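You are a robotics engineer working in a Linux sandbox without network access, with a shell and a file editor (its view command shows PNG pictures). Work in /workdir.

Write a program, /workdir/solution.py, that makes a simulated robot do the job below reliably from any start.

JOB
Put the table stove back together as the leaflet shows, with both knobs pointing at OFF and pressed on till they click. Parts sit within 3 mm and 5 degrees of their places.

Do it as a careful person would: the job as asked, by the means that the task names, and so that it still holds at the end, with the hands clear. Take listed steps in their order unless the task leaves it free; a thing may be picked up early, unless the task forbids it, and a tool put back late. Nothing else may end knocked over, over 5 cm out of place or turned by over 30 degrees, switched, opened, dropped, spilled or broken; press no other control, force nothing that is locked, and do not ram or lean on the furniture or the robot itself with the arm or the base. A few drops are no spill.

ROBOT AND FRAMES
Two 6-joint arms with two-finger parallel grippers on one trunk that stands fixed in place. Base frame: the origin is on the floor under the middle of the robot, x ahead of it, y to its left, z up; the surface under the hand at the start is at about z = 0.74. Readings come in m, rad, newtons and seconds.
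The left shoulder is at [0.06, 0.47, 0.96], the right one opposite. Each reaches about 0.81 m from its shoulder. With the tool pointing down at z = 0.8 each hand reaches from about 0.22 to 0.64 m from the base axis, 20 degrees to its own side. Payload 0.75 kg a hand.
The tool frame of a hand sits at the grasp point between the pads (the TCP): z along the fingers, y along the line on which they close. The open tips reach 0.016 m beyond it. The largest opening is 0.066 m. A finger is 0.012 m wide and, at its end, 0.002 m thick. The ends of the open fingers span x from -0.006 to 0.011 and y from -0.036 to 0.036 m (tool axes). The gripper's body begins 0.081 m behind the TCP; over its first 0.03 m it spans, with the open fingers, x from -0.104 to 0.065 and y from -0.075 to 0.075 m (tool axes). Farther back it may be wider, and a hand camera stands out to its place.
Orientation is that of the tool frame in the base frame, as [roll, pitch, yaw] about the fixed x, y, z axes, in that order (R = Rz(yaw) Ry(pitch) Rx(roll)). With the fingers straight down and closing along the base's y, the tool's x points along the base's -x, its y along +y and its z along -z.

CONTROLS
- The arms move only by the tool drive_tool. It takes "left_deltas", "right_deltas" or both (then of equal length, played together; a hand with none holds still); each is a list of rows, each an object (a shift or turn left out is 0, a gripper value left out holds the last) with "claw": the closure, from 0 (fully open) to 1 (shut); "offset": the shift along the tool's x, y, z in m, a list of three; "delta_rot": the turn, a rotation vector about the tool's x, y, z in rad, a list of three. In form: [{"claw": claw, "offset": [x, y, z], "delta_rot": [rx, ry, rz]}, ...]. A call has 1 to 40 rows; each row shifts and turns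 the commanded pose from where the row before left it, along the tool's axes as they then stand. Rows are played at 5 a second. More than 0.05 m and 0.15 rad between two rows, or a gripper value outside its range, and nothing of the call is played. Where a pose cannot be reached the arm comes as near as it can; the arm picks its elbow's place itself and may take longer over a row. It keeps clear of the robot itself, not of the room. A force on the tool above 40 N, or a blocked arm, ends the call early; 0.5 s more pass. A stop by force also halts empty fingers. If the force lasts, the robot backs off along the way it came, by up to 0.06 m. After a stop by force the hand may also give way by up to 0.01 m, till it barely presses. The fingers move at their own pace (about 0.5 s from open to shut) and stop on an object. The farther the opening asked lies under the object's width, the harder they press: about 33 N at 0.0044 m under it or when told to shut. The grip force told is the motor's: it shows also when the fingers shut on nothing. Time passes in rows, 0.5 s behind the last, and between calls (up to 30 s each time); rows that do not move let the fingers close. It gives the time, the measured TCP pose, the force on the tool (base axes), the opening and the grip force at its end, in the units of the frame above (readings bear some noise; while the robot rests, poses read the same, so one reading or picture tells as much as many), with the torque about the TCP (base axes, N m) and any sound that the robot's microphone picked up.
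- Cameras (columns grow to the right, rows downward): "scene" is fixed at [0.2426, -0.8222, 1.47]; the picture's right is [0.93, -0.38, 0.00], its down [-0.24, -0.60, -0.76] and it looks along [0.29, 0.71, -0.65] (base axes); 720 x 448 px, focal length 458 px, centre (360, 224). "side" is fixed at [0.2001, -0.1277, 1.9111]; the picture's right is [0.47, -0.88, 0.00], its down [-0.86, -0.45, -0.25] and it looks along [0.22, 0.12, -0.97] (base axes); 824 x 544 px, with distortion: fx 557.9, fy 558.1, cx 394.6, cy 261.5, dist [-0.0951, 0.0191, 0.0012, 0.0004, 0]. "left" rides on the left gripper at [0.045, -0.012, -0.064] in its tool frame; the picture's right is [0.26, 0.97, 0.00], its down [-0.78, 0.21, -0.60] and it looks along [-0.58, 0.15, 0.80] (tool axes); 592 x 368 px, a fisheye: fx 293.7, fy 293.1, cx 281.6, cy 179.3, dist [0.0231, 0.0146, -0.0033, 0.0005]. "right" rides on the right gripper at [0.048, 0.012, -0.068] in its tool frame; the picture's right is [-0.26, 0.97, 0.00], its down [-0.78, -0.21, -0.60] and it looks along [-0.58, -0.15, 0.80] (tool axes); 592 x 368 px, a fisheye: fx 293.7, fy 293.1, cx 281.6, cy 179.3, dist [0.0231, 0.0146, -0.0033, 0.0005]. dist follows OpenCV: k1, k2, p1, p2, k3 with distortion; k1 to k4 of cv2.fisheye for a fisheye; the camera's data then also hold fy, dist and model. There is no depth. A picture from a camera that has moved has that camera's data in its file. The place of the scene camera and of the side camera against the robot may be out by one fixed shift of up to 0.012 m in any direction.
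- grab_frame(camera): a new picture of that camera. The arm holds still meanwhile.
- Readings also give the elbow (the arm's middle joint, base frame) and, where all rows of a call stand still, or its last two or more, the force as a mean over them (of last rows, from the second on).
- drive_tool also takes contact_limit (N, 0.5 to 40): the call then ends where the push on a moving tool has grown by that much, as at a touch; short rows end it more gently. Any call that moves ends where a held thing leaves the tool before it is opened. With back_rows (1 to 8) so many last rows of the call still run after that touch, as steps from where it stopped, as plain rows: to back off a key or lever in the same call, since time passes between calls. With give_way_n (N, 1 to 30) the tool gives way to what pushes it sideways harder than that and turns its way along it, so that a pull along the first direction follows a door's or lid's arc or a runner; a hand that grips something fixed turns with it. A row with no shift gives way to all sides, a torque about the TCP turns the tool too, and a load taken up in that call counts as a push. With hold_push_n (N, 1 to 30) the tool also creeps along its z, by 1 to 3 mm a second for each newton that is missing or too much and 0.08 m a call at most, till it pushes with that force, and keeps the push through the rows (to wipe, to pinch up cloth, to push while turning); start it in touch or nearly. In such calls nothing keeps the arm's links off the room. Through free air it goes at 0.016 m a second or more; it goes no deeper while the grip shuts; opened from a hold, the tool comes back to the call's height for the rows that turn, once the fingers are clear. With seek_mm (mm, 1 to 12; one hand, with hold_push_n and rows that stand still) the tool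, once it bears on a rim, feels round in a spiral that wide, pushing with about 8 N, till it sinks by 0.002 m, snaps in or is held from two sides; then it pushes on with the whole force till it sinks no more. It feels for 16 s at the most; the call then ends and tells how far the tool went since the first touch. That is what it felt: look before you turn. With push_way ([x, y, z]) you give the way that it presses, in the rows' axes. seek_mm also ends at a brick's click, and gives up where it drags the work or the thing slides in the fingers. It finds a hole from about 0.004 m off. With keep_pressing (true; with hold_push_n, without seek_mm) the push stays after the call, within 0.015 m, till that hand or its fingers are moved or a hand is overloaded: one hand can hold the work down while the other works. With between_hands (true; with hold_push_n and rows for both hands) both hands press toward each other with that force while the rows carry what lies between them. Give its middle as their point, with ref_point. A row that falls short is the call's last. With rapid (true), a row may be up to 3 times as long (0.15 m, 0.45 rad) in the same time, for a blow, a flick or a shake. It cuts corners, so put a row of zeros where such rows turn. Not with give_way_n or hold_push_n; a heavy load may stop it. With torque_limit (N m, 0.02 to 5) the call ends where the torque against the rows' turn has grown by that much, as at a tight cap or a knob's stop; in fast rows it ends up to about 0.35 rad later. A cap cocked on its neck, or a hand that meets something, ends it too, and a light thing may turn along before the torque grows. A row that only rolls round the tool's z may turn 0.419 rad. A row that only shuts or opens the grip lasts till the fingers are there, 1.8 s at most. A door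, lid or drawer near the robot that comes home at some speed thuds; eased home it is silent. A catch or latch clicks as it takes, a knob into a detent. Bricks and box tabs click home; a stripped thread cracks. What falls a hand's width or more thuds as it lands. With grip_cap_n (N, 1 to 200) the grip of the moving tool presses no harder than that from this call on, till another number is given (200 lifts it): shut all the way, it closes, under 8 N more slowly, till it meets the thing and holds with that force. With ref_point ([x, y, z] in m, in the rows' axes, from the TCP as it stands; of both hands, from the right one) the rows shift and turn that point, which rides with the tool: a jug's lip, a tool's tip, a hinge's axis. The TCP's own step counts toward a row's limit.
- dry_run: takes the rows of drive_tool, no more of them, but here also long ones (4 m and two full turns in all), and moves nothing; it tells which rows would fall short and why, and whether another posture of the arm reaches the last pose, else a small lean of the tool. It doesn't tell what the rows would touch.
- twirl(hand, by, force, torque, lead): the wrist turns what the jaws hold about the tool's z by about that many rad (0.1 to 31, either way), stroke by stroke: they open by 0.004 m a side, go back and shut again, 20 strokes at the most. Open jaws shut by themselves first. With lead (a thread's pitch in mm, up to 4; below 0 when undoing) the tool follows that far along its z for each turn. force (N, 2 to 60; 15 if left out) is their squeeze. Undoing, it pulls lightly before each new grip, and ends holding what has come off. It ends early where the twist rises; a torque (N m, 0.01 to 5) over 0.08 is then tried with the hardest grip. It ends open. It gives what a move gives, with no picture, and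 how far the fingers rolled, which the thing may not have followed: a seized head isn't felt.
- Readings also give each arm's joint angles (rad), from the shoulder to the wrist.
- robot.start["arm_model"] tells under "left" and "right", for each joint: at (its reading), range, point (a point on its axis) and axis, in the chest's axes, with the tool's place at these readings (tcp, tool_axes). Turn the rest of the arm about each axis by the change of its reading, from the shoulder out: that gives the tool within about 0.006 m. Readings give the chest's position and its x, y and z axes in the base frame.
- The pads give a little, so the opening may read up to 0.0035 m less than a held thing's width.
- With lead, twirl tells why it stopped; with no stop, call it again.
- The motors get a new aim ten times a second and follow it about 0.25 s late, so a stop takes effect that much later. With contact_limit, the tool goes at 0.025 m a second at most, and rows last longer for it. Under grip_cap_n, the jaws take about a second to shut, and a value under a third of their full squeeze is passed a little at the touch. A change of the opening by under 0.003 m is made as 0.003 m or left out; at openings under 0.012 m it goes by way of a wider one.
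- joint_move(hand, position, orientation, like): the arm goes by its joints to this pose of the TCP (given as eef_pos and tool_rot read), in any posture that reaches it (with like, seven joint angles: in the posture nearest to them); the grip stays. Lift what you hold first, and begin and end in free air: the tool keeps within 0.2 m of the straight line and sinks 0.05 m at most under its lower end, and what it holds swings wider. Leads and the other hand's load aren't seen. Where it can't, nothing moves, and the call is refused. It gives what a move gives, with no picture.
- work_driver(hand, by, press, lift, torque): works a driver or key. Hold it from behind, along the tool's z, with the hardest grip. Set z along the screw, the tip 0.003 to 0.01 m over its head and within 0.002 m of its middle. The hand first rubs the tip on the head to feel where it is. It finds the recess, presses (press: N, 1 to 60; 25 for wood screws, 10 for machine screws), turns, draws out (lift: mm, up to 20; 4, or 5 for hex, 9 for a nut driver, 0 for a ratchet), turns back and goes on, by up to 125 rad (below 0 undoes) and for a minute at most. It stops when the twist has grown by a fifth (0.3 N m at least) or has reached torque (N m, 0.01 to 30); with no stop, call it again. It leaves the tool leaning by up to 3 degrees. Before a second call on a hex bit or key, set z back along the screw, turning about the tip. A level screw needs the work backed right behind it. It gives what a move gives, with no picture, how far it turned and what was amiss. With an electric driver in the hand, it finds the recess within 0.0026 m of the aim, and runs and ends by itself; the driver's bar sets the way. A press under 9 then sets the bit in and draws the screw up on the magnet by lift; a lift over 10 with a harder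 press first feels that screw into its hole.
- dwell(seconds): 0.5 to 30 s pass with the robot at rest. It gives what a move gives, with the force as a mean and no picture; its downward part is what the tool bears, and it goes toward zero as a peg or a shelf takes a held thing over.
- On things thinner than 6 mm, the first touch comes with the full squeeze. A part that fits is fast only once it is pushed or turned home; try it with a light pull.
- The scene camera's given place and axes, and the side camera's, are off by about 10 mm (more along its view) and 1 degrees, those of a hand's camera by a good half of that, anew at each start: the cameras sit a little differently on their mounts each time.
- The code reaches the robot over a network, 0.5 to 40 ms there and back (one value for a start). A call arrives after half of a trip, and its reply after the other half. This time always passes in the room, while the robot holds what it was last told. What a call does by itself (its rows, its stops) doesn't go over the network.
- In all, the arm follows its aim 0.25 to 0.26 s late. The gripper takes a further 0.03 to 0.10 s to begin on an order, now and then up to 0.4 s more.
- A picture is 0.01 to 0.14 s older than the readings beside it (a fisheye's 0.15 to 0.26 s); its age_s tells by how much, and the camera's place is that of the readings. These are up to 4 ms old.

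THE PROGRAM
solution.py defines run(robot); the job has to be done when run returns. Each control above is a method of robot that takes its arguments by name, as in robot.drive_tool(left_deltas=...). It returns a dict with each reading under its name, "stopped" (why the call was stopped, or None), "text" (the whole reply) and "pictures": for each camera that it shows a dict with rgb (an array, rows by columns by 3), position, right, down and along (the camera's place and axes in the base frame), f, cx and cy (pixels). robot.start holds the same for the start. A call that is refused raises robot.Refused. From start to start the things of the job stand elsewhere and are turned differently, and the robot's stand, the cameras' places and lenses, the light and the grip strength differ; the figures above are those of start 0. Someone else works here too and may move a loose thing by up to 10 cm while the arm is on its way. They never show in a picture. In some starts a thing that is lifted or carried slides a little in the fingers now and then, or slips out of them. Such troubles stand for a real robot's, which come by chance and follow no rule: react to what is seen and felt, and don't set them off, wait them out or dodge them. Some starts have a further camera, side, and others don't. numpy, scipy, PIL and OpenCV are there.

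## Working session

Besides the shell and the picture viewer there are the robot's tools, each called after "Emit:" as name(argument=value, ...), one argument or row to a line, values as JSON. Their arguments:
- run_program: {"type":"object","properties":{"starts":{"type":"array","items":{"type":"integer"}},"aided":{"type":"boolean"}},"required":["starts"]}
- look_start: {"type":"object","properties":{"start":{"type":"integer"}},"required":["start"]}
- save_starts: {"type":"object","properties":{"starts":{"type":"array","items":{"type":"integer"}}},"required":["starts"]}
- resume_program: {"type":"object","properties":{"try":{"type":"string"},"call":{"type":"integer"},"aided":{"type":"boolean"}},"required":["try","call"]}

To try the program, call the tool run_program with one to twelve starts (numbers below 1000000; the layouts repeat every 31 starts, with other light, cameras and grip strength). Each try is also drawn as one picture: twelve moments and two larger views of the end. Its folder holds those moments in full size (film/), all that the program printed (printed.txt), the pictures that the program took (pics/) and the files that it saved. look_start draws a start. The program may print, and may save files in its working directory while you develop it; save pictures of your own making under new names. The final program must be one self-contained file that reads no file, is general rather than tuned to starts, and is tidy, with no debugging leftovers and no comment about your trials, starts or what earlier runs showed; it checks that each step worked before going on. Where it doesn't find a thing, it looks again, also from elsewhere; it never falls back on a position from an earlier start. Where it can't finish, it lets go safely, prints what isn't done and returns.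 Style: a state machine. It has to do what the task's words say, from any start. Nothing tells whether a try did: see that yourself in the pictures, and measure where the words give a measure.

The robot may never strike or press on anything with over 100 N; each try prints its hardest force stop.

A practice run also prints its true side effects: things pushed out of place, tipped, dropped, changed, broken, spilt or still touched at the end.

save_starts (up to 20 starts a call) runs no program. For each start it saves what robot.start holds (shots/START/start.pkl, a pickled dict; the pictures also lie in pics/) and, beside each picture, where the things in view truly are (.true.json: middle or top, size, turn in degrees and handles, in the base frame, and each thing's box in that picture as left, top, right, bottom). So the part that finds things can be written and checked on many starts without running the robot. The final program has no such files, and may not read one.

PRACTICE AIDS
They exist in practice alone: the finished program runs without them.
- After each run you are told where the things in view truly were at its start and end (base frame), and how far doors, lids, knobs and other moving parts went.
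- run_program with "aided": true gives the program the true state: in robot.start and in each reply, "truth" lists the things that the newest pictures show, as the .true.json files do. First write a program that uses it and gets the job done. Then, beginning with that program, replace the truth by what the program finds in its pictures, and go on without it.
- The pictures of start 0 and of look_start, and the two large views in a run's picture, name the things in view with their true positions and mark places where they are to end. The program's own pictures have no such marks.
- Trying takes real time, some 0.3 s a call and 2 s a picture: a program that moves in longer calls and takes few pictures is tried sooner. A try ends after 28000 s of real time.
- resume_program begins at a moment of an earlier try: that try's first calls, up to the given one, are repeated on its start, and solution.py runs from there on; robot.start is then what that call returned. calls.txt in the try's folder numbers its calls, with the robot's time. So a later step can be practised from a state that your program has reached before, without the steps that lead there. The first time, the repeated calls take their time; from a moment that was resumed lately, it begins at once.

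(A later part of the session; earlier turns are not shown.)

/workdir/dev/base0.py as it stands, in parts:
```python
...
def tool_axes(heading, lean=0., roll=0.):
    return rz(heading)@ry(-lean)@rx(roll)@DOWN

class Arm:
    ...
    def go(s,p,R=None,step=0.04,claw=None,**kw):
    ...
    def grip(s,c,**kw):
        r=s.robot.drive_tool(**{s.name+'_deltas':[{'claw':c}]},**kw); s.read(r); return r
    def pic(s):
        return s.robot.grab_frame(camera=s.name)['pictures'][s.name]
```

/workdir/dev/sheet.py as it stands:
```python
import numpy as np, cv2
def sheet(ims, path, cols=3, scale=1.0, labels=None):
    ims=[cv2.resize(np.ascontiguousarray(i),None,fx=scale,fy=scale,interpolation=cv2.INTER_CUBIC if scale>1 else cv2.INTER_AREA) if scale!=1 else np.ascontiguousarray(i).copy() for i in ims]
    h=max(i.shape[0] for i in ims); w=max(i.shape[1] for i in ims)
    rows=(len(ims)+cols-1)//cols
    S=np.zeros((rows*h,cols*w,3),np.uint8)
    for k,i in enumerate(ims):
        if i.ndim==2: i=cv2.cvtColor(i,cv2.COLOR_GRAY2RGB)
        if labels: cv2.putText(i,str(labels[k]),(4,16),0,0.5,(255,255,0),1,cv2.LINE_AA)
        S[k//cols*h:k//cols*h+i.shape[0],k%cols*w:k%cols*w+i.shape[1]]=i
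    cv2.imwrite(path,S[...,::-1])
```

View /workdir/pics/s0.png

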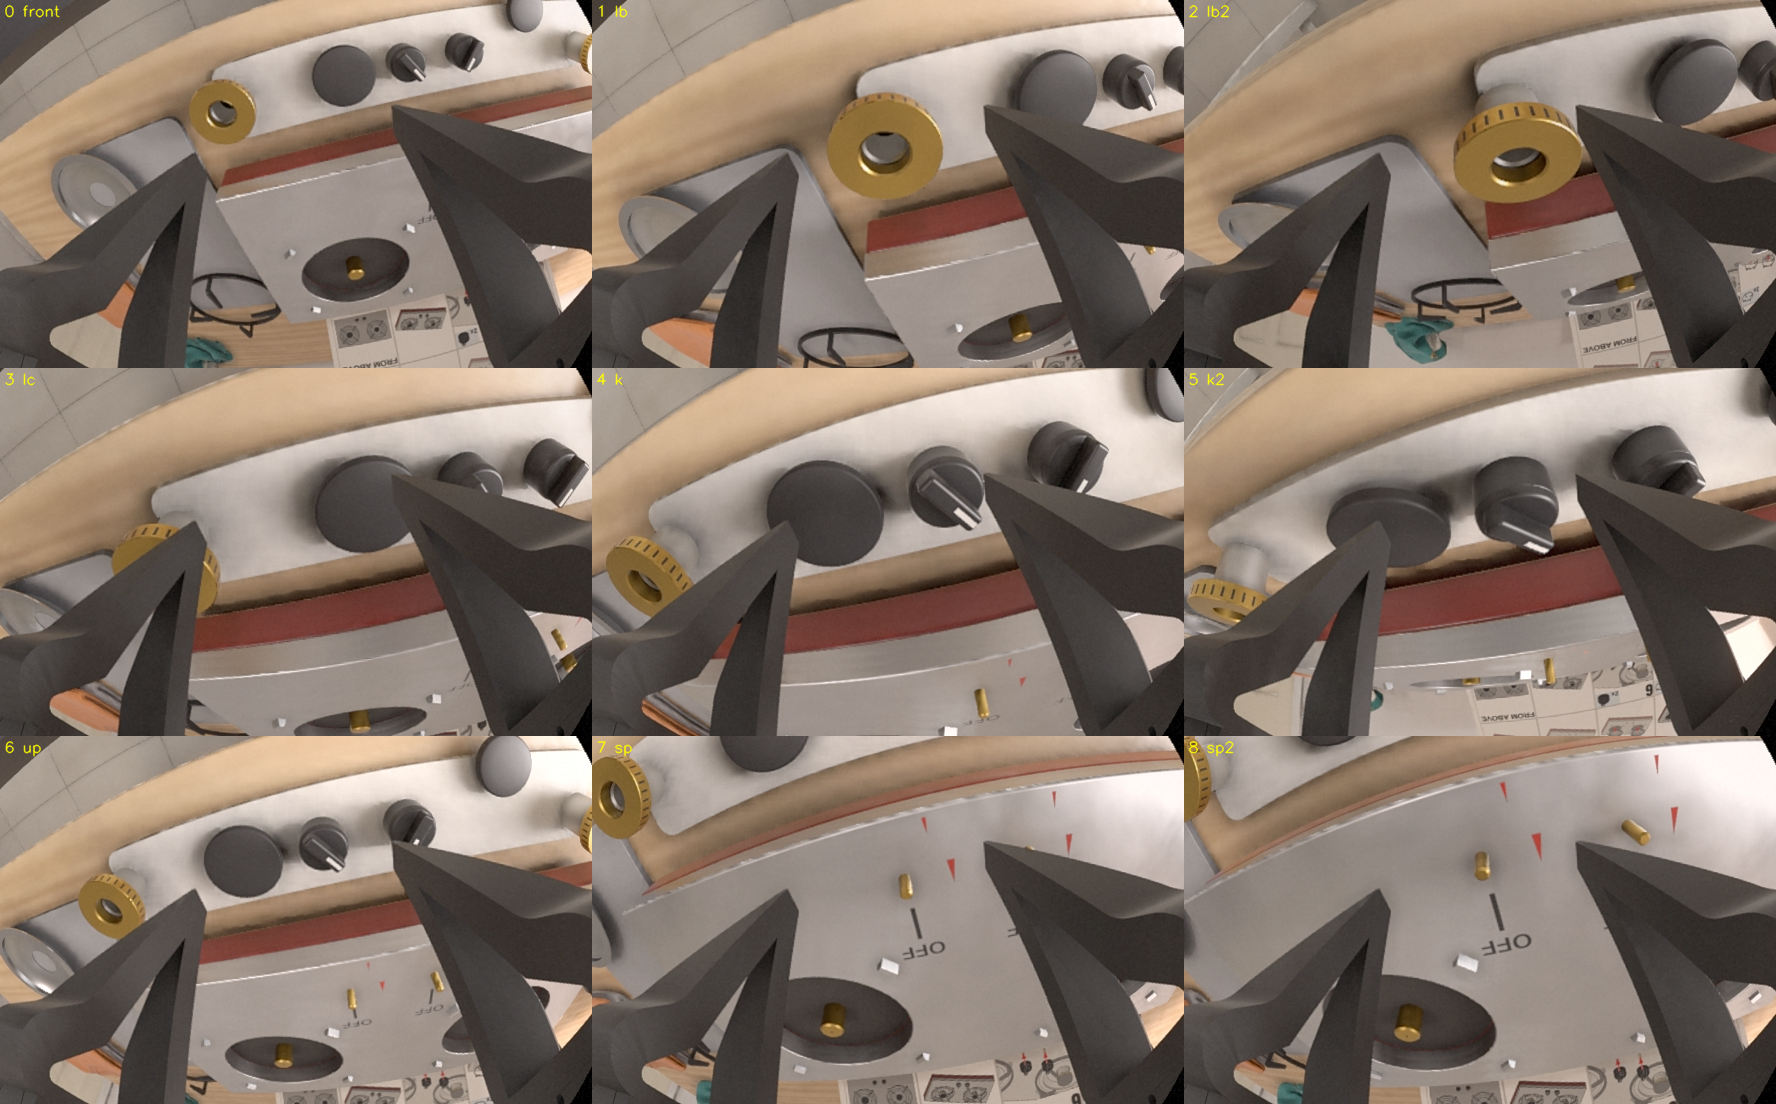

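View /workdir/pics/s1.png

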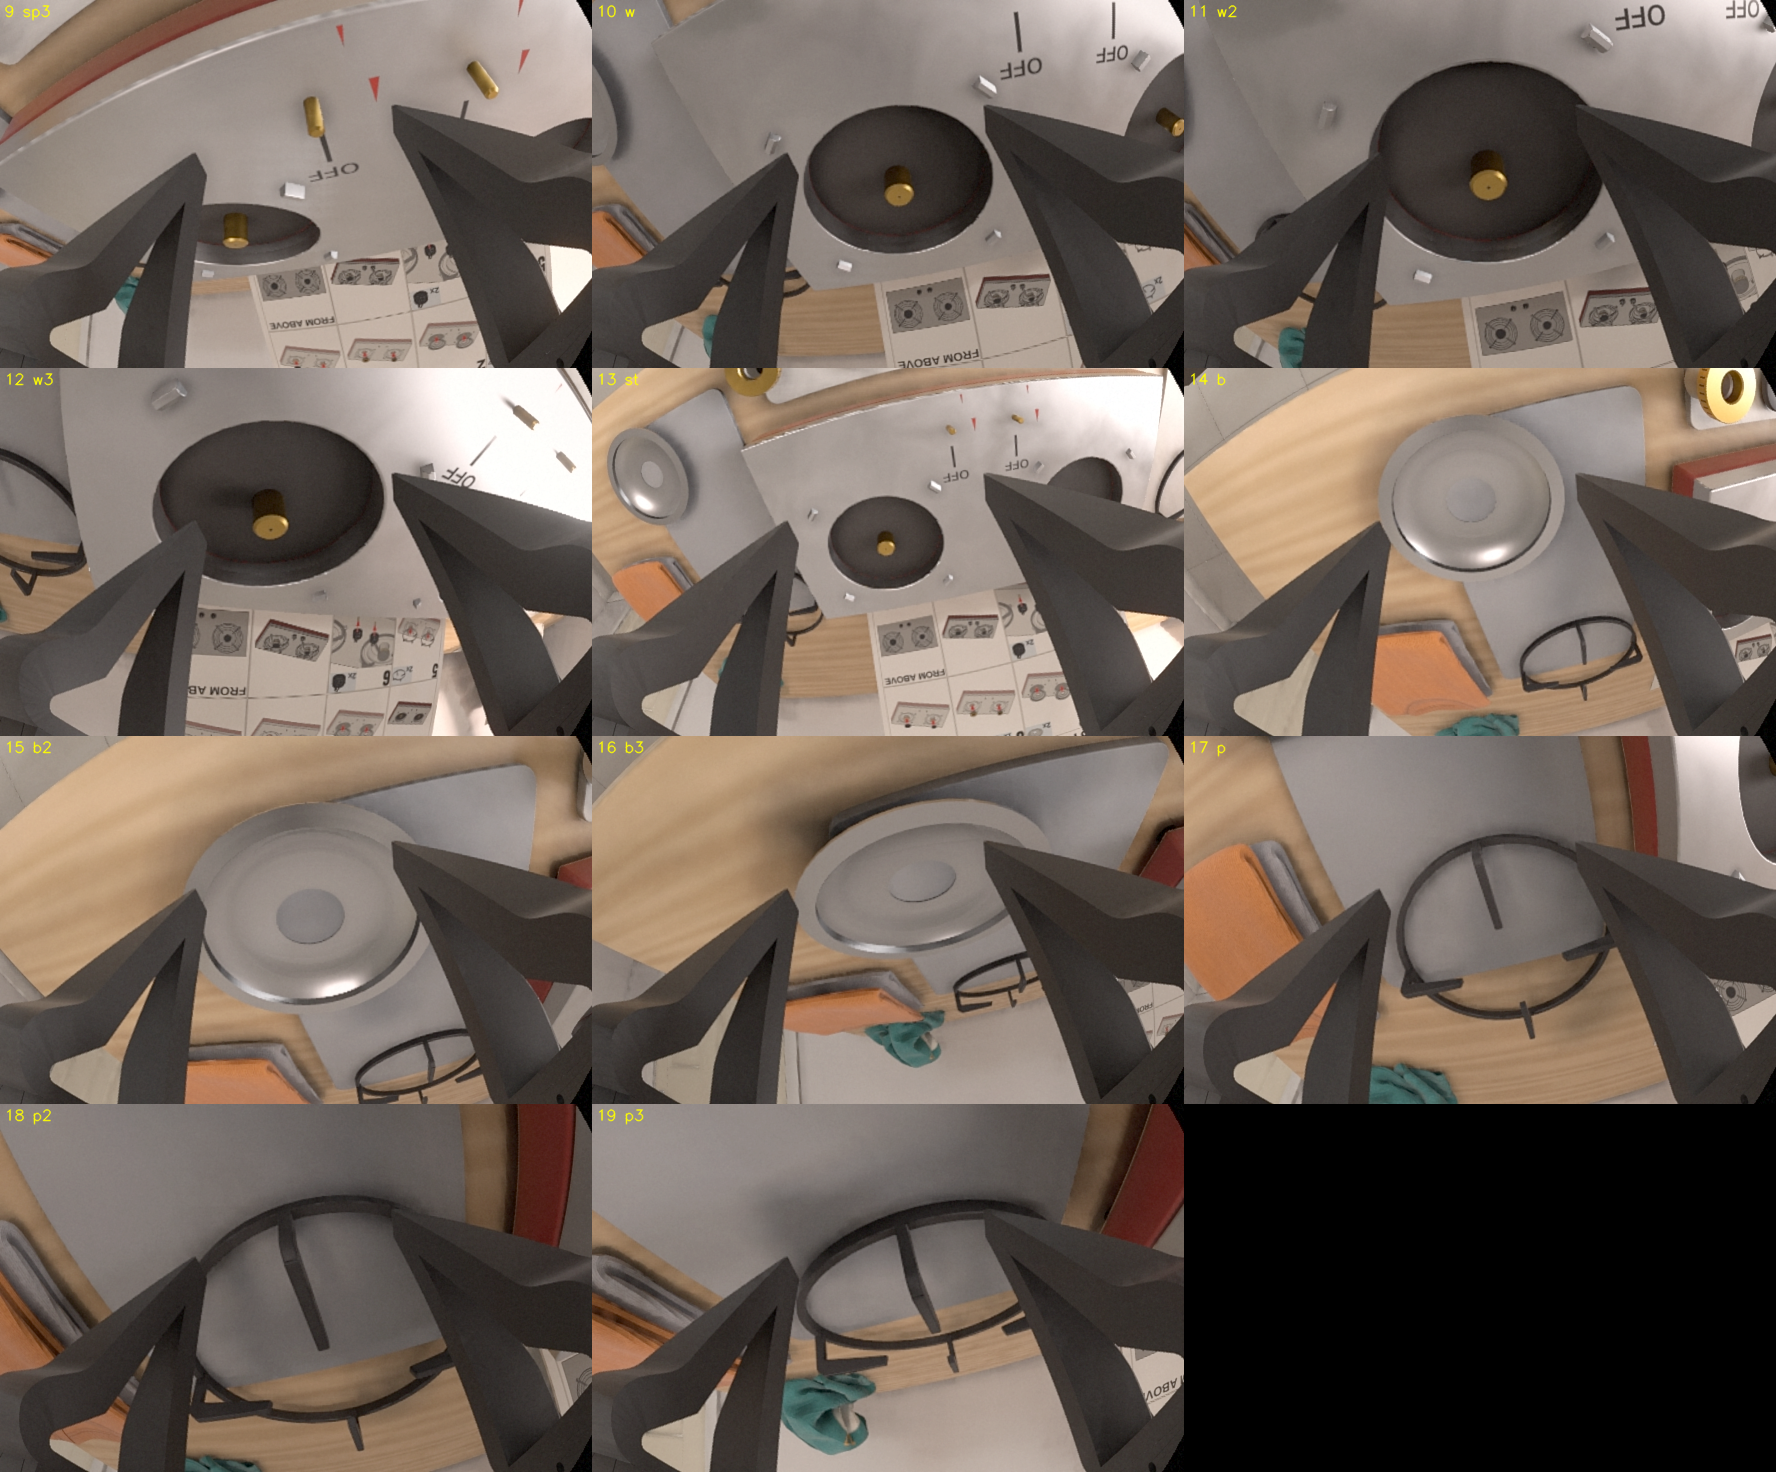

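View /workdir/pics/s2.png

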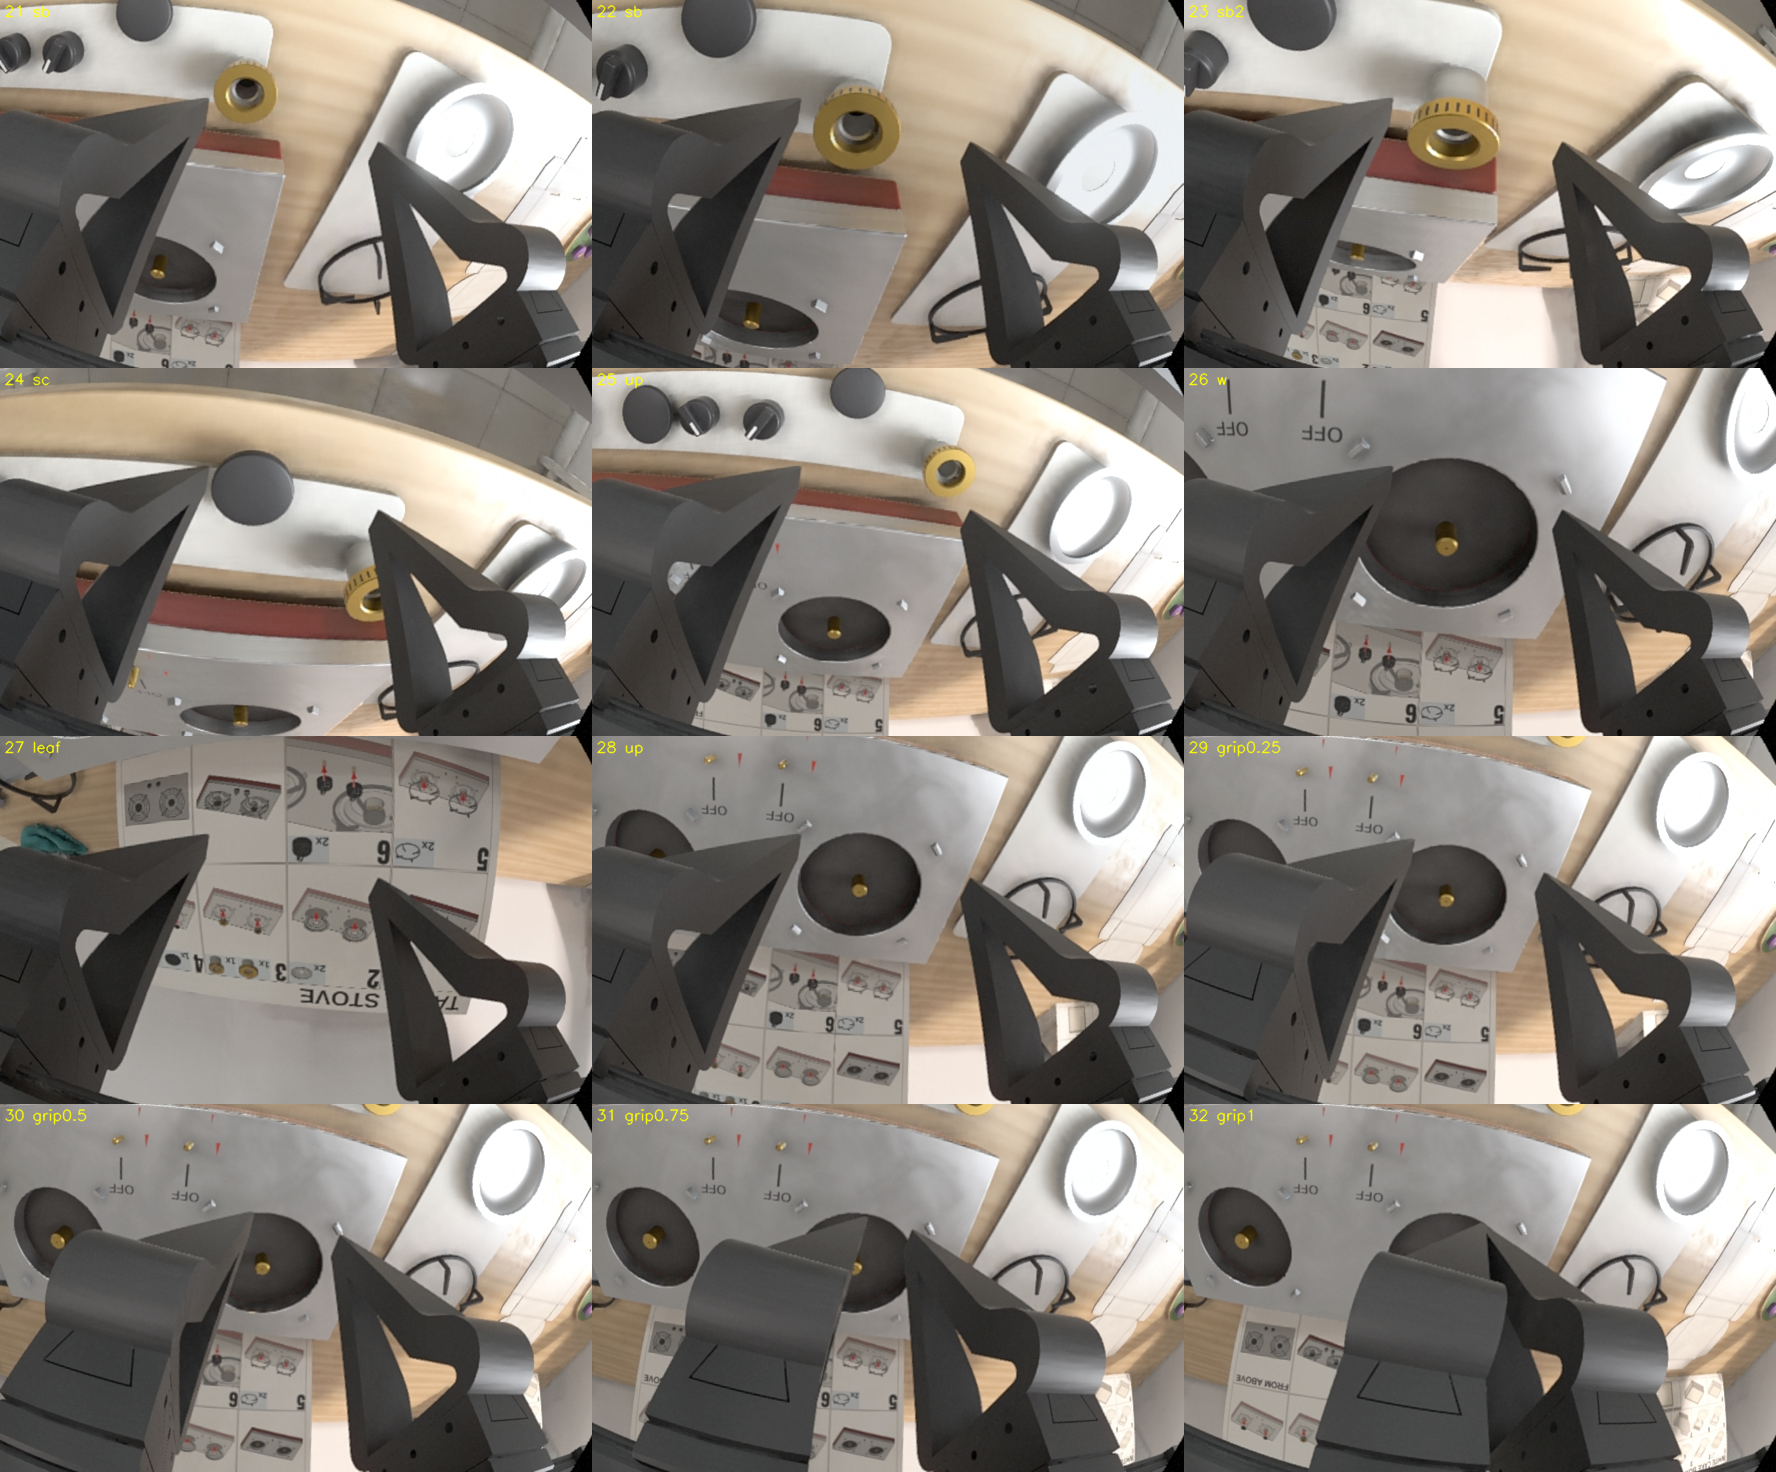

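```bash
cd /workdir; python3 -c "
import pickle,sys,cv2,numpy as np; sys.path.insert(0,'dev')
from sheet import sheet
L=pickle.load(open('runs/004_start0/log.pkl','rb'))
g=lambda x:(255*(x/255.)**0.7).astype('uint8')
def c(i,x,y,w=120,h=90,flip=True):
    im=g(L[i]['pic']['rgb'])[max(0,y-h//2):y+h//2,max(0,x-w//2):x+w//2]
    im=cv2.resize(im,(480,360),interpolation=cv2.INTER_LANCZOS4)
    return im[::-1,::-1] if flip else im
sheet([c(11,340,322),c(27,158,62),c(27,340,55),c(27,445,55),c(11,412,40,60,45),c(12,168,30,60,45),c(8,298,130,60,45),c(9,315,118,60,45),c(12,525,50,60,45),c(4,355,120),c(5,332,135,140,105),c(2,335,140,180,135)],'pics/z.png',4)
"
```

```text
(no output)
```

View /workdir/pics/z.png

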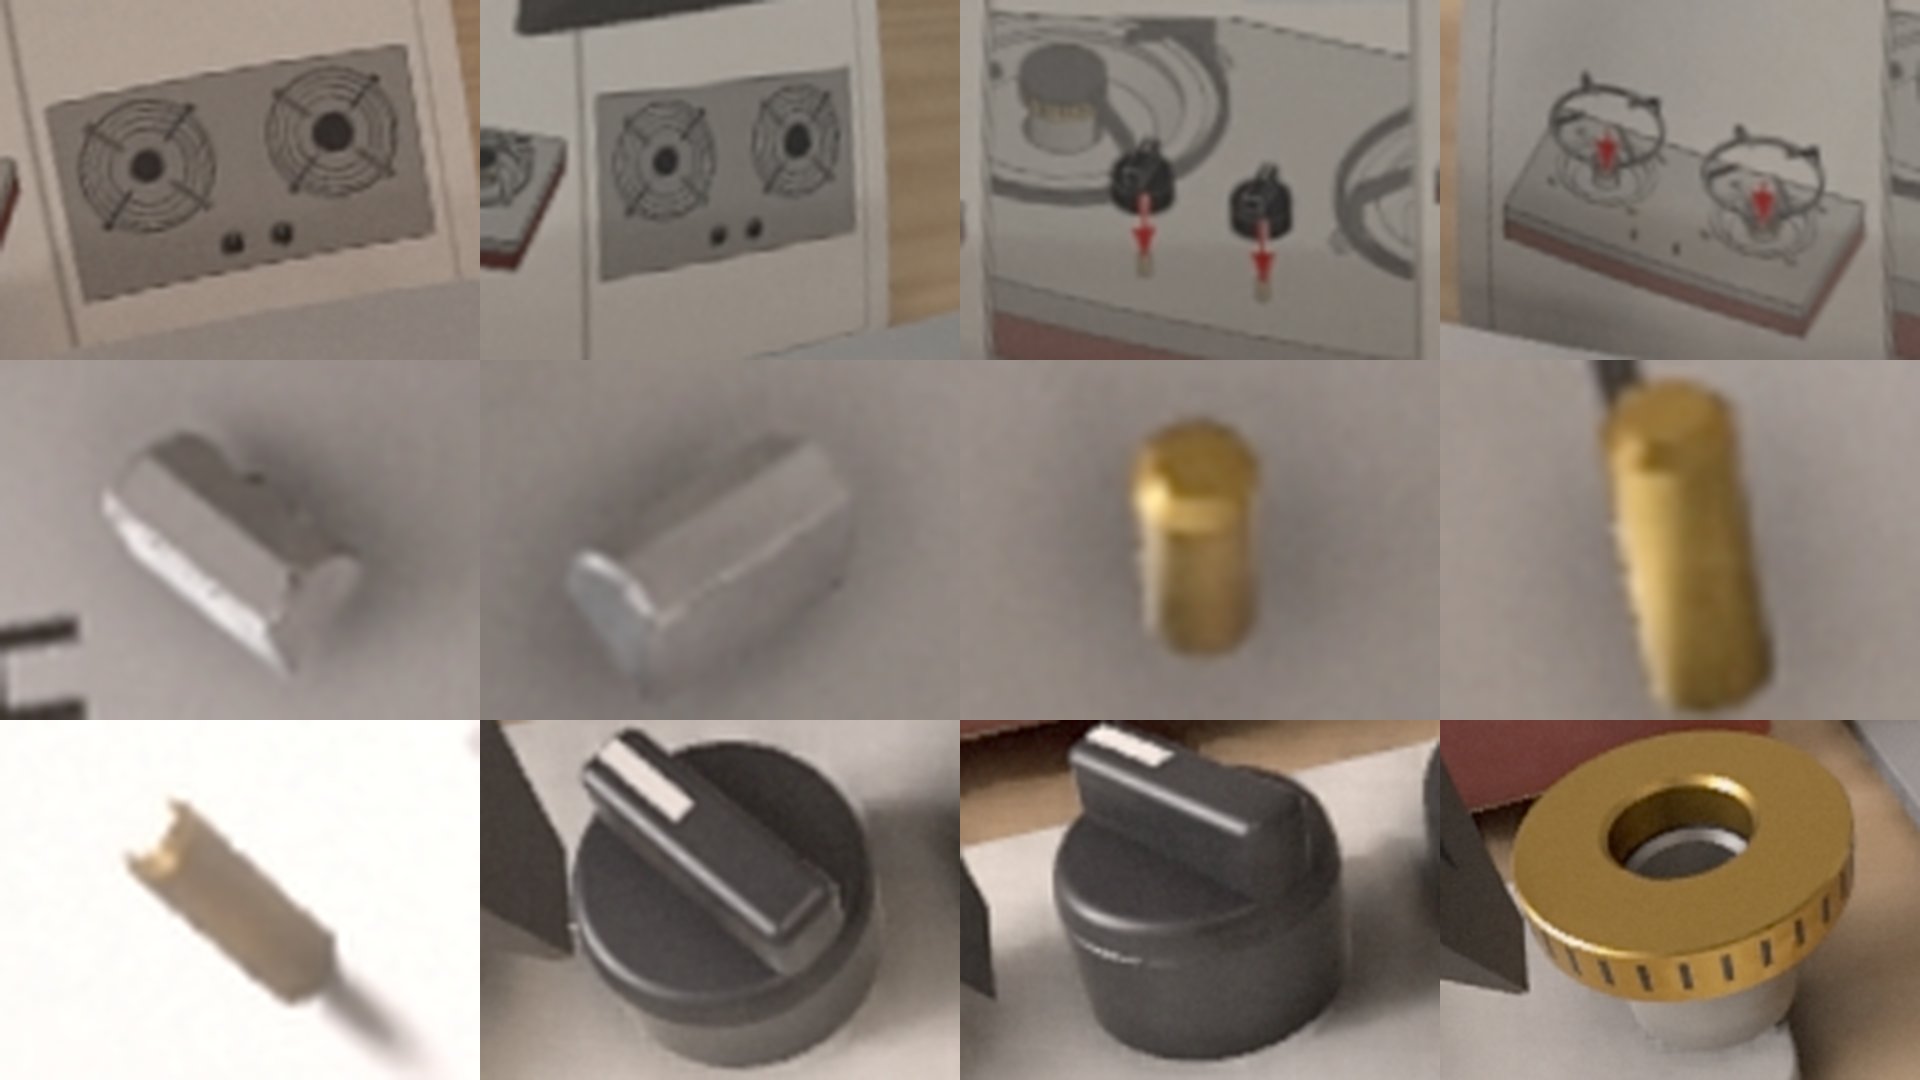

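```bash
cd /workdir/dev; cat > cam0.py <<'E'
import numpy as np, cv2, math
from scipy.spatial.transform import Rotation
def rot(v): return Rotation.from_rotvec(v).as_matrix()
def rotvec(R): return Rotation.from_matrix(R).as_rotvec()
def ortho(M):
    u,_,v=np.linalg.svd(M); return u@v
class Cam:
    def __init__(s,pic):
        s.rgb=pic['rgb']; s.p=np.array(pic['position'],float)
        s.R=ortho(np.array([pic['right'],pic['down'],pic['along']],float).T)
        s.fx=pic['f']; s.fy=pic.get('fy',pic['f']); s.cx=pic['cx']; s.cy=pic['cy']
        s.model=pic.get('model'); s.k=np.array(pic.get('dist',[0]*5),float)
    def pix(s,X):
        x,y,z=X[...,0],X[...,1],X[...,2]; k=s.k
        if s.model=='fisheye':
            r=np.hypot(x,y)+1e-12; t=np.arctan2(r,z); t2=t*t
            g=t*(1+t2*(k[0]+t2*(k[1]+t2*(k[2]+t2*k[3]))))/r
            a,b=x*g,y*g
        else:
            a,b=x/z,y/z; r2=a*a+b*b; g=1+r2*(k[0]+r2*(k[1]+r2*k[4]))
            a,b=a*g+2*k[2]*a*b+k[3]*(r2+2*a*a), b*g+k[2]*(r2+2*b*b)+2*k[3]*a*b
        return np.stack([s.fx*a+s.cx,s.fy*b+s.cy],-1)
    def project(s,P): return s.pix((np.asarray(P,float)-s.p)@s.R)
    def ray(s,uv):
        uv=np.asarray(uv,float); a=(uv[...,0]-s.cx)/s.fx; b=(uv[...,1]-s.cy)/s.fy; k=s.k
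        d=np.hypot(a,b)+1e-12; t=d.copy()
        for _ in range(8):
            t2=t*t; t=d/(1+t2*(k[0]+t2*(k[1]+t2*(k[2]+t2*k[3]))))
        return np.stack([a/d*np.sin(t),b/d*np.sin(t),np.cos(t)],-1)@s.R.T
    def onplane(s,uv,z):
        r=s.ray(uv); return s.p+r*((z-s.p[2])/r[...,2])[...,None]
    def top(s,x0,x1,y0,y1,z,res):
        xs=np.arange(x1,x0,-res); ys=np.arange(y1,y0,-res)
        P=np.stack(list(np.meshgrid(xs,ys,indexing='ij'))+[np.full((len(xs),len(ys)),z)],-1)
        uv=s.project(P).astype(np.float32)
        return cv2.remap(s.rgb,uv[...,0],uv[...,1],cv2.INTER_CUBIC)
E
python3 -c "
import pickle
from cam0 import *; from sheet import sheet
L=pickle.load(open('../runs/004_start0/log.pkl','rb'))
g=lambda x:(255*(x/255.)**0.7).astype('uint8')
ims=[]
d=pickle.load(open('../shots/1/start.pkl','rb'))
ims.append(Cam(d['pictures']['side']).top(0.39,0.73,-0.27,0.27,0.805,0.0006))
for i in (13,30,7): ims.append(Cam(L[i]['pic']).top(0.34,0.68,-0.27,0.27,0.805,0.0006))
for im in ims:
    for x in np.arange(-0.15,0.16,0.05):
        for y in np.arange(-0.25,0.26,0.05): cv2.circle(im,(int((0.27-y)/0.0006),int((0.17-x)/0.0006)),2,(0,255,0),-1)
sheet([g(i) for i in ims],'../pics/z.png',2)
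"
```

```text
(no output)
```

View /workdir/pics/z.png

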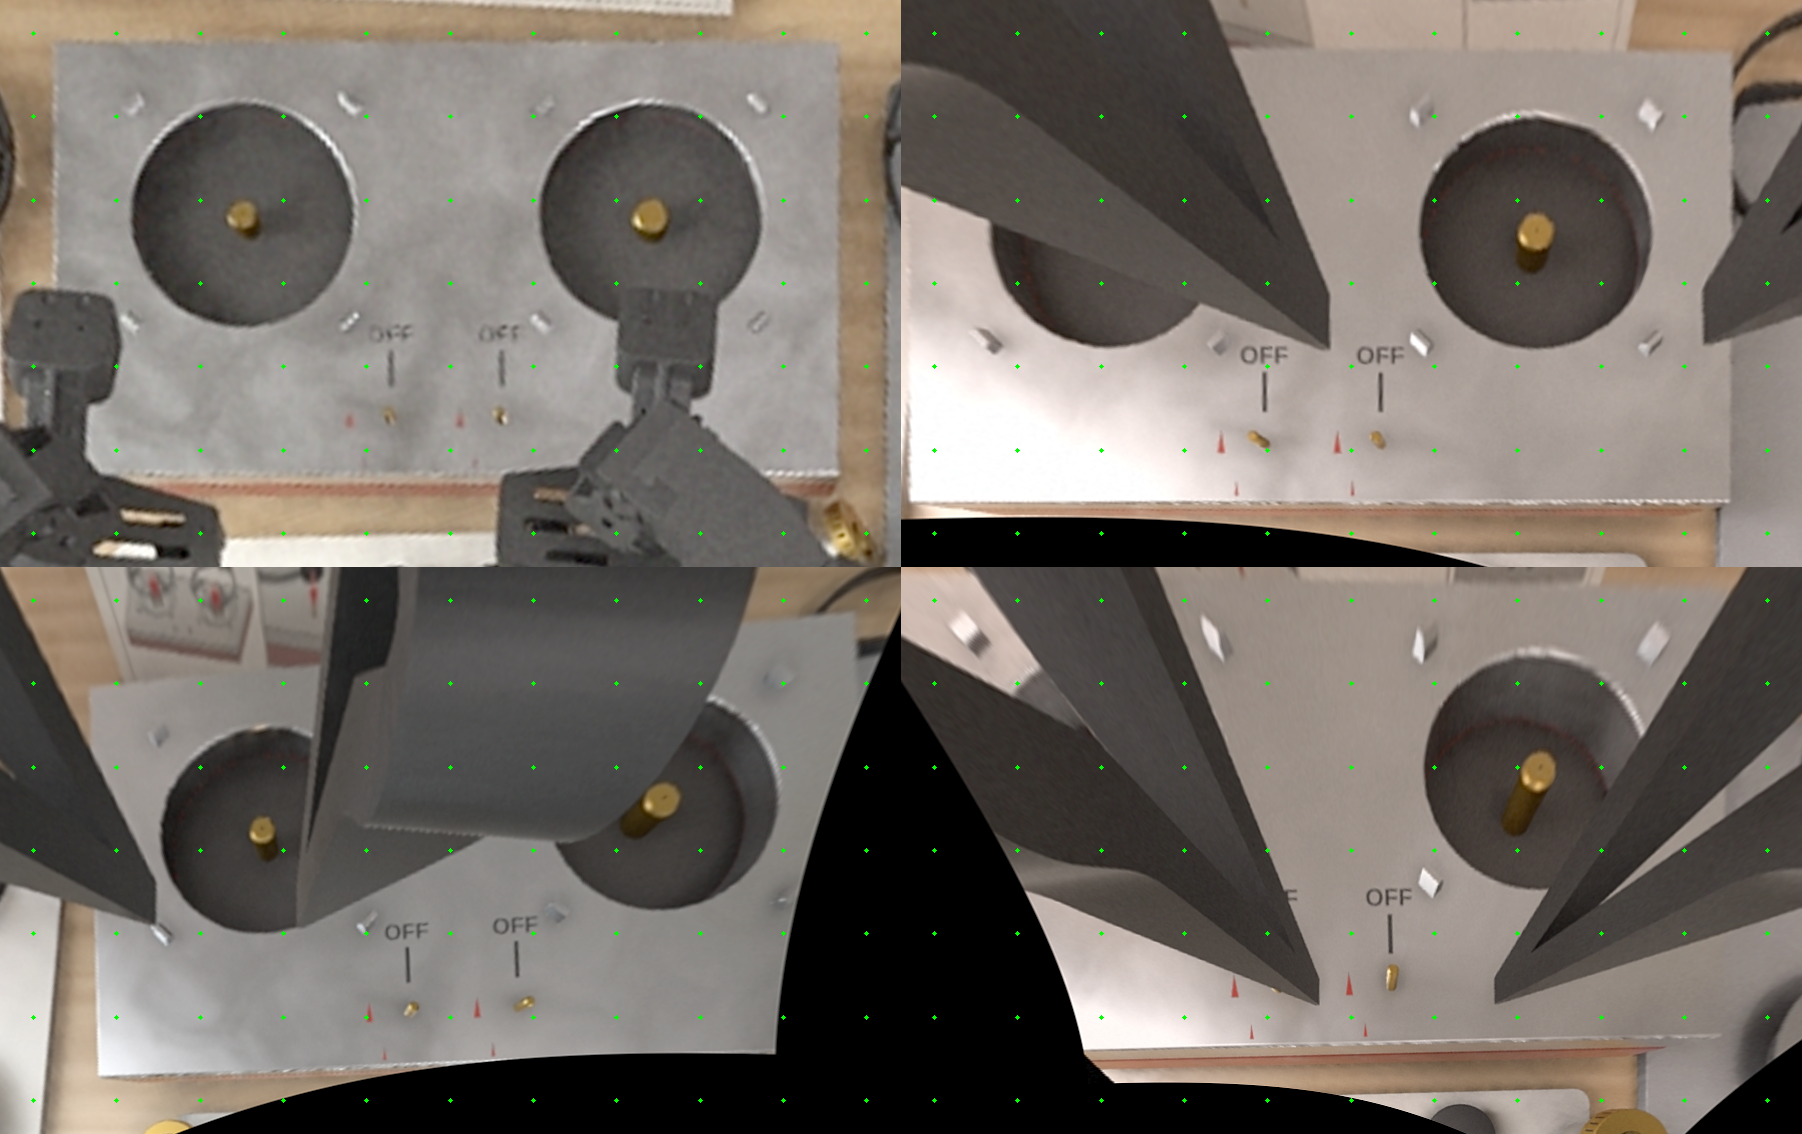

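```bash
cd /workdir/dev; cat > kin0.py <<'E'
SHOULDER={'left':np.array([0.06,0.47,0.96]),'right':np.array([0.06,-0.47,0.96])}
SIGN={'left':-1.,'right':1.}
LO=np.array([-3.054,-1.815,0.035,-3.054,-1.833,-3.054]); HI=np.array([3.054,1.222,3.107,3.054,2.199,3.054])
def _rz(a):
    c,s=math.cos(a),math.sin(a); return np.array([[c,-s,0],[s,c,0],[0,0,1.]])
def _ry(a):
    c,s=math.cos(a),math.sin(a); return np.array([[c,0,s],[0,1.,0],[-s,0,c]])
def fk(h,q,full=False):
    s=SIGN[h]; S=SHOULDER[h]
    R1=_rz(s*q[0]); R2=R1@_ry(q[1]); E=S+R2@[0.06,0,0.3]
    R3=R2@_ry(q[2]); W=E+R3[:,2]*0.3; R4=R3@_rz(s*q[3]); R5=R4@_ry(q[4]); R6=R5@_rz(s*q[5])
    p=W+R6[:,2]*0.1997
    if full: return p,R6,np.array([S,S,E,W,W,W]),np.array([[0,0,s],R1[:,1],R1[:,1],s*R3[:,2],R4[:,1],s*R5[:,2]])
    return p,R6
def ik(h,p,R):
    s=SIGN[h]; W=p-R[:,2]*0.1997-SHOULDER[h]
    a=math.hypot(0.06,0.3); b=0.3; o=math.atan2(0.06,0.3); d=np.linalg.norm(W)
    c=(d*d-a*a-b*b)/(2*a*b)
    if abs(c)>1: return None
    bend=math.acos(c); psi=math.atan2(W[1],W[0])
    up=math.atan2(math.hypot(W[0],W[1]),W[2])-math.atan2(b*math.sin(bend),a+b*c)
    q2,q3=up-o,bend+o
    M=(_rz(psi)@_ry(q2+q3)).T@R
    return np.array([s*psi,q2,q3,s*math.atan2(M[1,2],M[0,2]),math.acos(np.clip(M[2,2],-1,1)),s*math.atan2(M[2,1],-M[2,0])])
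def feasible(h,p,R,bend=0.3):
    q=ik(h,np.array(p,float),R)
    return q is not None and (q>LO+0.1).all() and (q<HI-0.1).all() and 0.197+bend<q[2]<2.6 and q[4]>0.25
E
cat > ex2.py <<'E'
import pickle
def run(robot):
    L,R=Arm(robot,'left'),Arm(robot,'right')
    log=[]
    st=[t for t in robot.start['truth'] if t['name']=='table stove'][0]; c=np.array(st['centre'])
    rng=np.random.default_rng(1)
    def shot(a,tag):
        p=a.pic(); log.append(dict(tag=tag,hand=a.name,p=a.p,R=a.R,q=a.q,cp=a.cp,cR=a.cR,f=a.f,w=a.w,pic=p,stove=st))
    L.go([0.25,0.45,1.05],tool_axes(0))
    for a in (R,L):
        s=SIGN[a.name]
        a.grip(0.)
        n=0
        while n<36:
            head=s*rng.uniform(-0.7,1.2); lean=rng.uniform(-0.3,0.7); roll=rng.uniform(-0.2,0.2)
            T=tool_axes(head,lean,roll); look=T@np.array([-0.5,0,0.86])
            if look[2]>-0.55: continue
            aim=np.array([c[0]+rng.uniform(-0.06,0.0),c[1]-s*rng.uniform(0.03,0.12),0.805])
            dist=rng.uniform(0.18,0.36)
            p=aim-look*dist-T@np.array([0.048,0,-0.068])
            if p[2]<0.89 or not feasible(a.name,p,T): continue
            if not all(feasible(a.name,a.cp+(p-a.cp)*t,a.cR@rot(rotvec(a.cR.T@T)*t),0.2) for t in np.linspace(0.1,1,10)): continue
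            if (p+T@np.array([-0.11,0,-0.09]))[0]>c[0]+0.13: continue
            a.go(p,T); shot(a,'cal'); n+=1
        a.go([0.36,-s*0.1+c[1],1.0],tool_axes(0))
        for g in (0,0.25,0.5,0.75,1): a.grip(g); shot(a,'grip')
        a.grip(0)
        a.go([0.25,-s*0.45,1.05],tool_axes(0))
    pickle.dump(log,open('log.pkl','wb'))
E
cat base0.py kin0.py ex2.py > ../solution.py; cat base0.py kin0.py > k0.py; python3 -c "
from k0 import *
import pickle
L=pickle.load(open('../runs/004_start0/log.pkl','rb'))
for l in L[::4]:
    q=l['q'][[0,1,3,4,5,6]]; p,R=fk(l['hand'],q); print(np.round(p-l['p'],4),np.round(rotvec(R@l['R'].T),4),np.round(ik(l['hand'],l['p'],l['R'])-q,4))
l=L[16]; print(l['q'], ik('right',l['cp'],l['cR']))
"
```

```text
[ 0.0003 -0.     -0.    ] [ 0.001   0.0011 -0.0016] [ 0.0013 -0.0002  0.0002 -0.0016  0.0003  0.0003]
[-0.0003 -0.0002 -0.0007] [-0.0011  0.0016  0.0014] [ 0.0001 -0.0013 -0.0002 -0.001  -0.0002  0.0019]
[-0.     -0.     -0.0001] [-0.0007  0.0014 -0.0003] [ 0.0002 -0.0016  0.0027 -0.0006 -0.0025  0.0001]
[-0.      0.0001 -0.0007] [-0.0033  0.0025  0.001 ] [-0.0004 -0.003   0.0036  0.0012 -0.0046  0.0001]
[0.0005 0.0002 0.    ] [0.0014 0.0012 0.0001] [ 0.0019 -0.0012  0.0023 -0.0188  0.0015  0.0201]
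[0.0002 0.0006 0.0002] [0.0007 0.0014 0.0035] [-0.0009 -0.002   0.0027 -0.0009 -0.002   0.0028]
[ 0.0008 -0.0005 -0.    ] [-0.0015  0.001   0.0004] [ 0.0019 -0.0017  0.0028 -0.0021 -0.0002  0.0028]
[ 0.0003 -0.0002  0.0004] [-0.0008  0.0001 -0.0004] [ 0.0005 -0.0013  0.0037 -0.0006 -0.0019  0.0008]
[-0.0003 -0.0004 -0.    ] [ 0.      0.0007 -0.0024] [-0.0009 -0.0008  0.0013 -0.0004 -0.001   0.0015]
[ 0.318 -0.101  0.     2.798 -1.171  0.127  1.471] [ 0.3943478  -0.10838786  2.89971808 -2.1883069   0.23785245  2.54775415]
```

Emit:
run_program(
  starts=[0,3,16],
  aided=true,
)

```text
start 0: the program ran to its end; ended at 150 s after 173 calls; force stops 0; side effects: none; picture: runs/005_start0/film.png
truly, at the start (base frame, m): table stove middle [0.51, 0.0, 0.782], turned -90.0 degrees; drip bowl middle [0.347, 0.428, 0.757], turned 95.0 degrees; pan support middle [0.583, 0.419, 0.767], turned 115.0 degrees; small burner middle [0.328, 0.196, 0.768], turned -175.0 degrees; small burner cap middle [0.281, 0.108, 0.755], turned -98.0 degrees; drip bowl middle [0.37, -0.421, 0.757], turned 103.0 degrees; pan support middle [0.645, -0.341, 0.767], turned -179.0 degrees; large burner middle [0.308, -0.199, 0.768], turned -23.0 degrees; large burner cap middle [0.315, -0.09, 0.755], turned -90.0 degrees; stove knob middle [0.315, 0.031, 0.762], turned -125.0 degrees; stove knob middle [0.315, -0.031, 0.762], turned -55.0 degrees; narrow white board middle [0.315, 0.0, 0.744], turned -90.0 degrees; long grey board middle [0.488, -0.358, 0.744], turned -90.0 degrees
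truly, at the end (base frame, m): table stove middle [0.51, 0.0, 0.782], turned -90.0 degrees; drip bowl middle [0.347, 0.428, 0.757], turned 95.0 degrees; pan support middle [0.583, 0.419, 0.767], turned 115.0 degrees; small burner middle [0.328, 0.196, 0.768], turned -175.0 degrees; small burner cap middle [0.281, 0.108, 0.755], turned -98.0 degrees; drip bowl middle [0.37, -0.421, 0.757], turned 103.0 degrees; pan support middle [0.645, -0.341, 0.767], turned -179.0 degrees; large burner middle [0.308, -0.199, 0.768], turned -23.0 degrees; large burner cap middle [0.315, -0.09, 0.755], turned -90.0 degrees; stove knob middle [0.315, 0.031, 0.762], turned -125.0 degrees; stove knob middle [0.315, -0.031, 0.762], turned -55.0 degrees; long white board middle [0.462, 0.403, 0.744], turned -97.0 degrees; white cake box right front ear middle [0.361, 0.649, 0.741], turned to -0.0 degrees (shut 90.0, open 0.0); long grey board middle [0.488, -0.358, 0.744], turned -90.0 degrees; white cake box right side middle [0.468, 0.649, 0.741], turned to -0.0 degrees (shut 90.0, open 0.0); white cake box inner wall middle [0.308, 0.76, 0.741], turned to -0.0 degrees (shut 90.0, open 0.0)
truly, parts that move: white cake box right front ear turns from 90 (shut) to 0 (open) degrees: -0 at the start, -0 to -0 on the way, -0 at the end; white cake box right side turns from 90 (shut) to 0 (open) degrees: -0 at the start, -0 to -0 on the way, -0 at the end; white cake box inner wall turns from 90 (shut) to 0 (open) degrees: -0 at the start, -0 to -0 on the way, -0 at the end

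start 3: the program ran to its end; ended at 156 s after 173 calls; force stops 0; side effects: none; picture: runs/005_start3/film.png
truly, at the start (base frame, m): table stove middle [0.56, 0.0, 0.782], turned -90.0 degrees; drip bowl middle [0.398, 0.449, 0.757], turned 95.0 degrees; pan support middle [0.594, 0.458, 0.767], turned -95.0 degrees; small burner middle [0.338, 0.235, 0.76], turned -15.0 degrees; small burner cap middle [0.314, 0.14, 0.751], turned -68.0 degrees; drip bowl middle [0.41, -0.365, 0.757], turned -90.0 degrees; pan support middle [0.598, -0.365, 0.767], turned -45.0 degrees; large burner middle [0.368, -0.198, 0.768], turned 88.0 degrees; large burner cap middle [0.365, -0.09, 0.755], turned -90.0 degrees; stove knob middle [0.365, 0.031, 0.762], turned -125.0 degrees; stove knob middle [0.365, -0.031, 0.762], turned -55.0 degrees; narrow white board middle [0.365, 0.0, 0.744], turned -90.0 degrees; long white board middle [0.509, 0.384, 0.744], turned -85.0 degrees; long grey board middle [0.51, -0.365, 0.744], turned -90.0 degrees
truly, at the end (base frame, m): table stove middle [0.56, 0.0, 0.782], turned -90.0 degrees; drip bowl middle [0.398, 0.449, 0.757], turned 95.0 degrees; pan support middle [0.594, 0.458, 0.767], turned -95.0 degrees; small burner middle [0.338, 0.235, 0.76], turned -15.0 degrees; small burner cap middle [0.314, 0.14, 0.751], turned -68.0 degrees; drip bowl middle [0.41, -0.365, 0.757], turned -90.0 degrees; pan support middle [0.598, -0.365, 0.767], turned -45.0 degrees; large burner middle [0.368, -0.198, 0.768], turned 88.0 degrees; large burner cap middle [0.365, -0.09, 0.755], turned -90.0 degrees; stove knob middle [0.365, 0.031, 0.762], turned -125.0 degrees; stove knob middle [0.365, -0.031, 0.762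], turned -55.0 degrees; white cake box right front ear middle [0.411, 0.649, 0.741], turned to -0.0 degrees (shut 90.0, open 0.0); long white board middle [0.509, 0.384, 0.744], turned -85.0 degrees; long grey board middle [0.51, -0.365, 0.744], turned -90.0 degrees
truly, parts that move: white cake box right front ear turns from 90 (shut) to 0 (open) degrees: -0 at the start, -0 to -0 on the way, -0 at the end; white cake box right side turns from 90 (shut) to 0 (open) degrees: -0 at the start, -0 to -0 on the way, -0 at the end

start 16: the program ran to its end; ended at 151 s after 173 calls; force stops 0; side effects: none; picture: runs/005_start16/film.png
truly, at the start (base frame, m): table stove middle [0.51, 0.06, 0.782], turned -90.0 degrees; drip bowl middle [0.337, 0.441, 0.757], turned 164.0 degrees; pan support middle [0.609, 0.478, 0.766], turned 175.0 degrees; small burner middle [0.313, 0.259, 0.768], turned -153.0 degrees; small burner cap middle [0.293, 0.182, 0.755], turned 28.0 degrees; drip bowl middle [0.343, -0.296, 0.757], turned -91.0 degrees; pan support middle [0.53, -0.283, 0.767], turned -92.0 degrees; large burner middle [0.296, -0.135, 0.768], turned -35.0 degrees; large burner cap middle [0.309, -0.034, 0.755], turned -89.0 degrees; stove knob middle [0.307, 0.087, 0.762], turned -124.0 degrees; stove knob middle [0.308, 0.025, 0.762], turned -54.0 degrees; narrow white board middle [0.307, 0.056, 0.744], turned -89.0 degrees; long grey board middle [0.443, -0.298, 0.744], turned -91.0 degrees; long white board middle [0.482, 0.426, 0.744], turned -93.0 degrees
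truly, at the end (base frame, m): table stove middle [0.51, 0.06, 0.782], turned -90.0 degrees; drip bowl middle [0.337, 0.441, 0.757], turned 164.0 degrees; pan support middle [0.609, 0.478, 0.766], turned 175.0 degrees; small burner middle [0.313, 0.259, 0.768], turned -153.0 degrees; small burner cap middle [0.293, 0.182, 0.755], turned 28.0 degrees; drip bowl middle [0.343, -0.296, 0.757], turned -91.0 degrees; pan support middle [0.53, -0.283, 0.767], turned -92.0 degrees; large burner middle [0.296, -0.135, 0.768], turned -35.0 degrees; large burner cap middle [0.309, -0.034, 0.755], turned -89.0 degrees; stove knob middle [0.307, 0.087, 0.762], turned -124.0 degrees; stove knob middle [0.308, 0.025, 0.762], turned -54.0 degrees; long white board middle [0.482, 0.426, 0.744], turned -93.0 degrees; long grey board middle [0.443, -0.298, 0.744], turned -91.0 degrees; white cake box right front ear middle [0.361, 0.699, 0.741], turned to -0.0 degrees (shut 90.0, open 0.0)
truly, parts that move: white cake box right front ear turns from 90 (shut) to 0 (open) degrees: -0 at the start, -0 to -0 on the way, -0 at the end; white cake box right side turns from 90 (shut) to 0 (open) degrees: -0 at the start, -0 to -0 on the way, -0 at the end
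```

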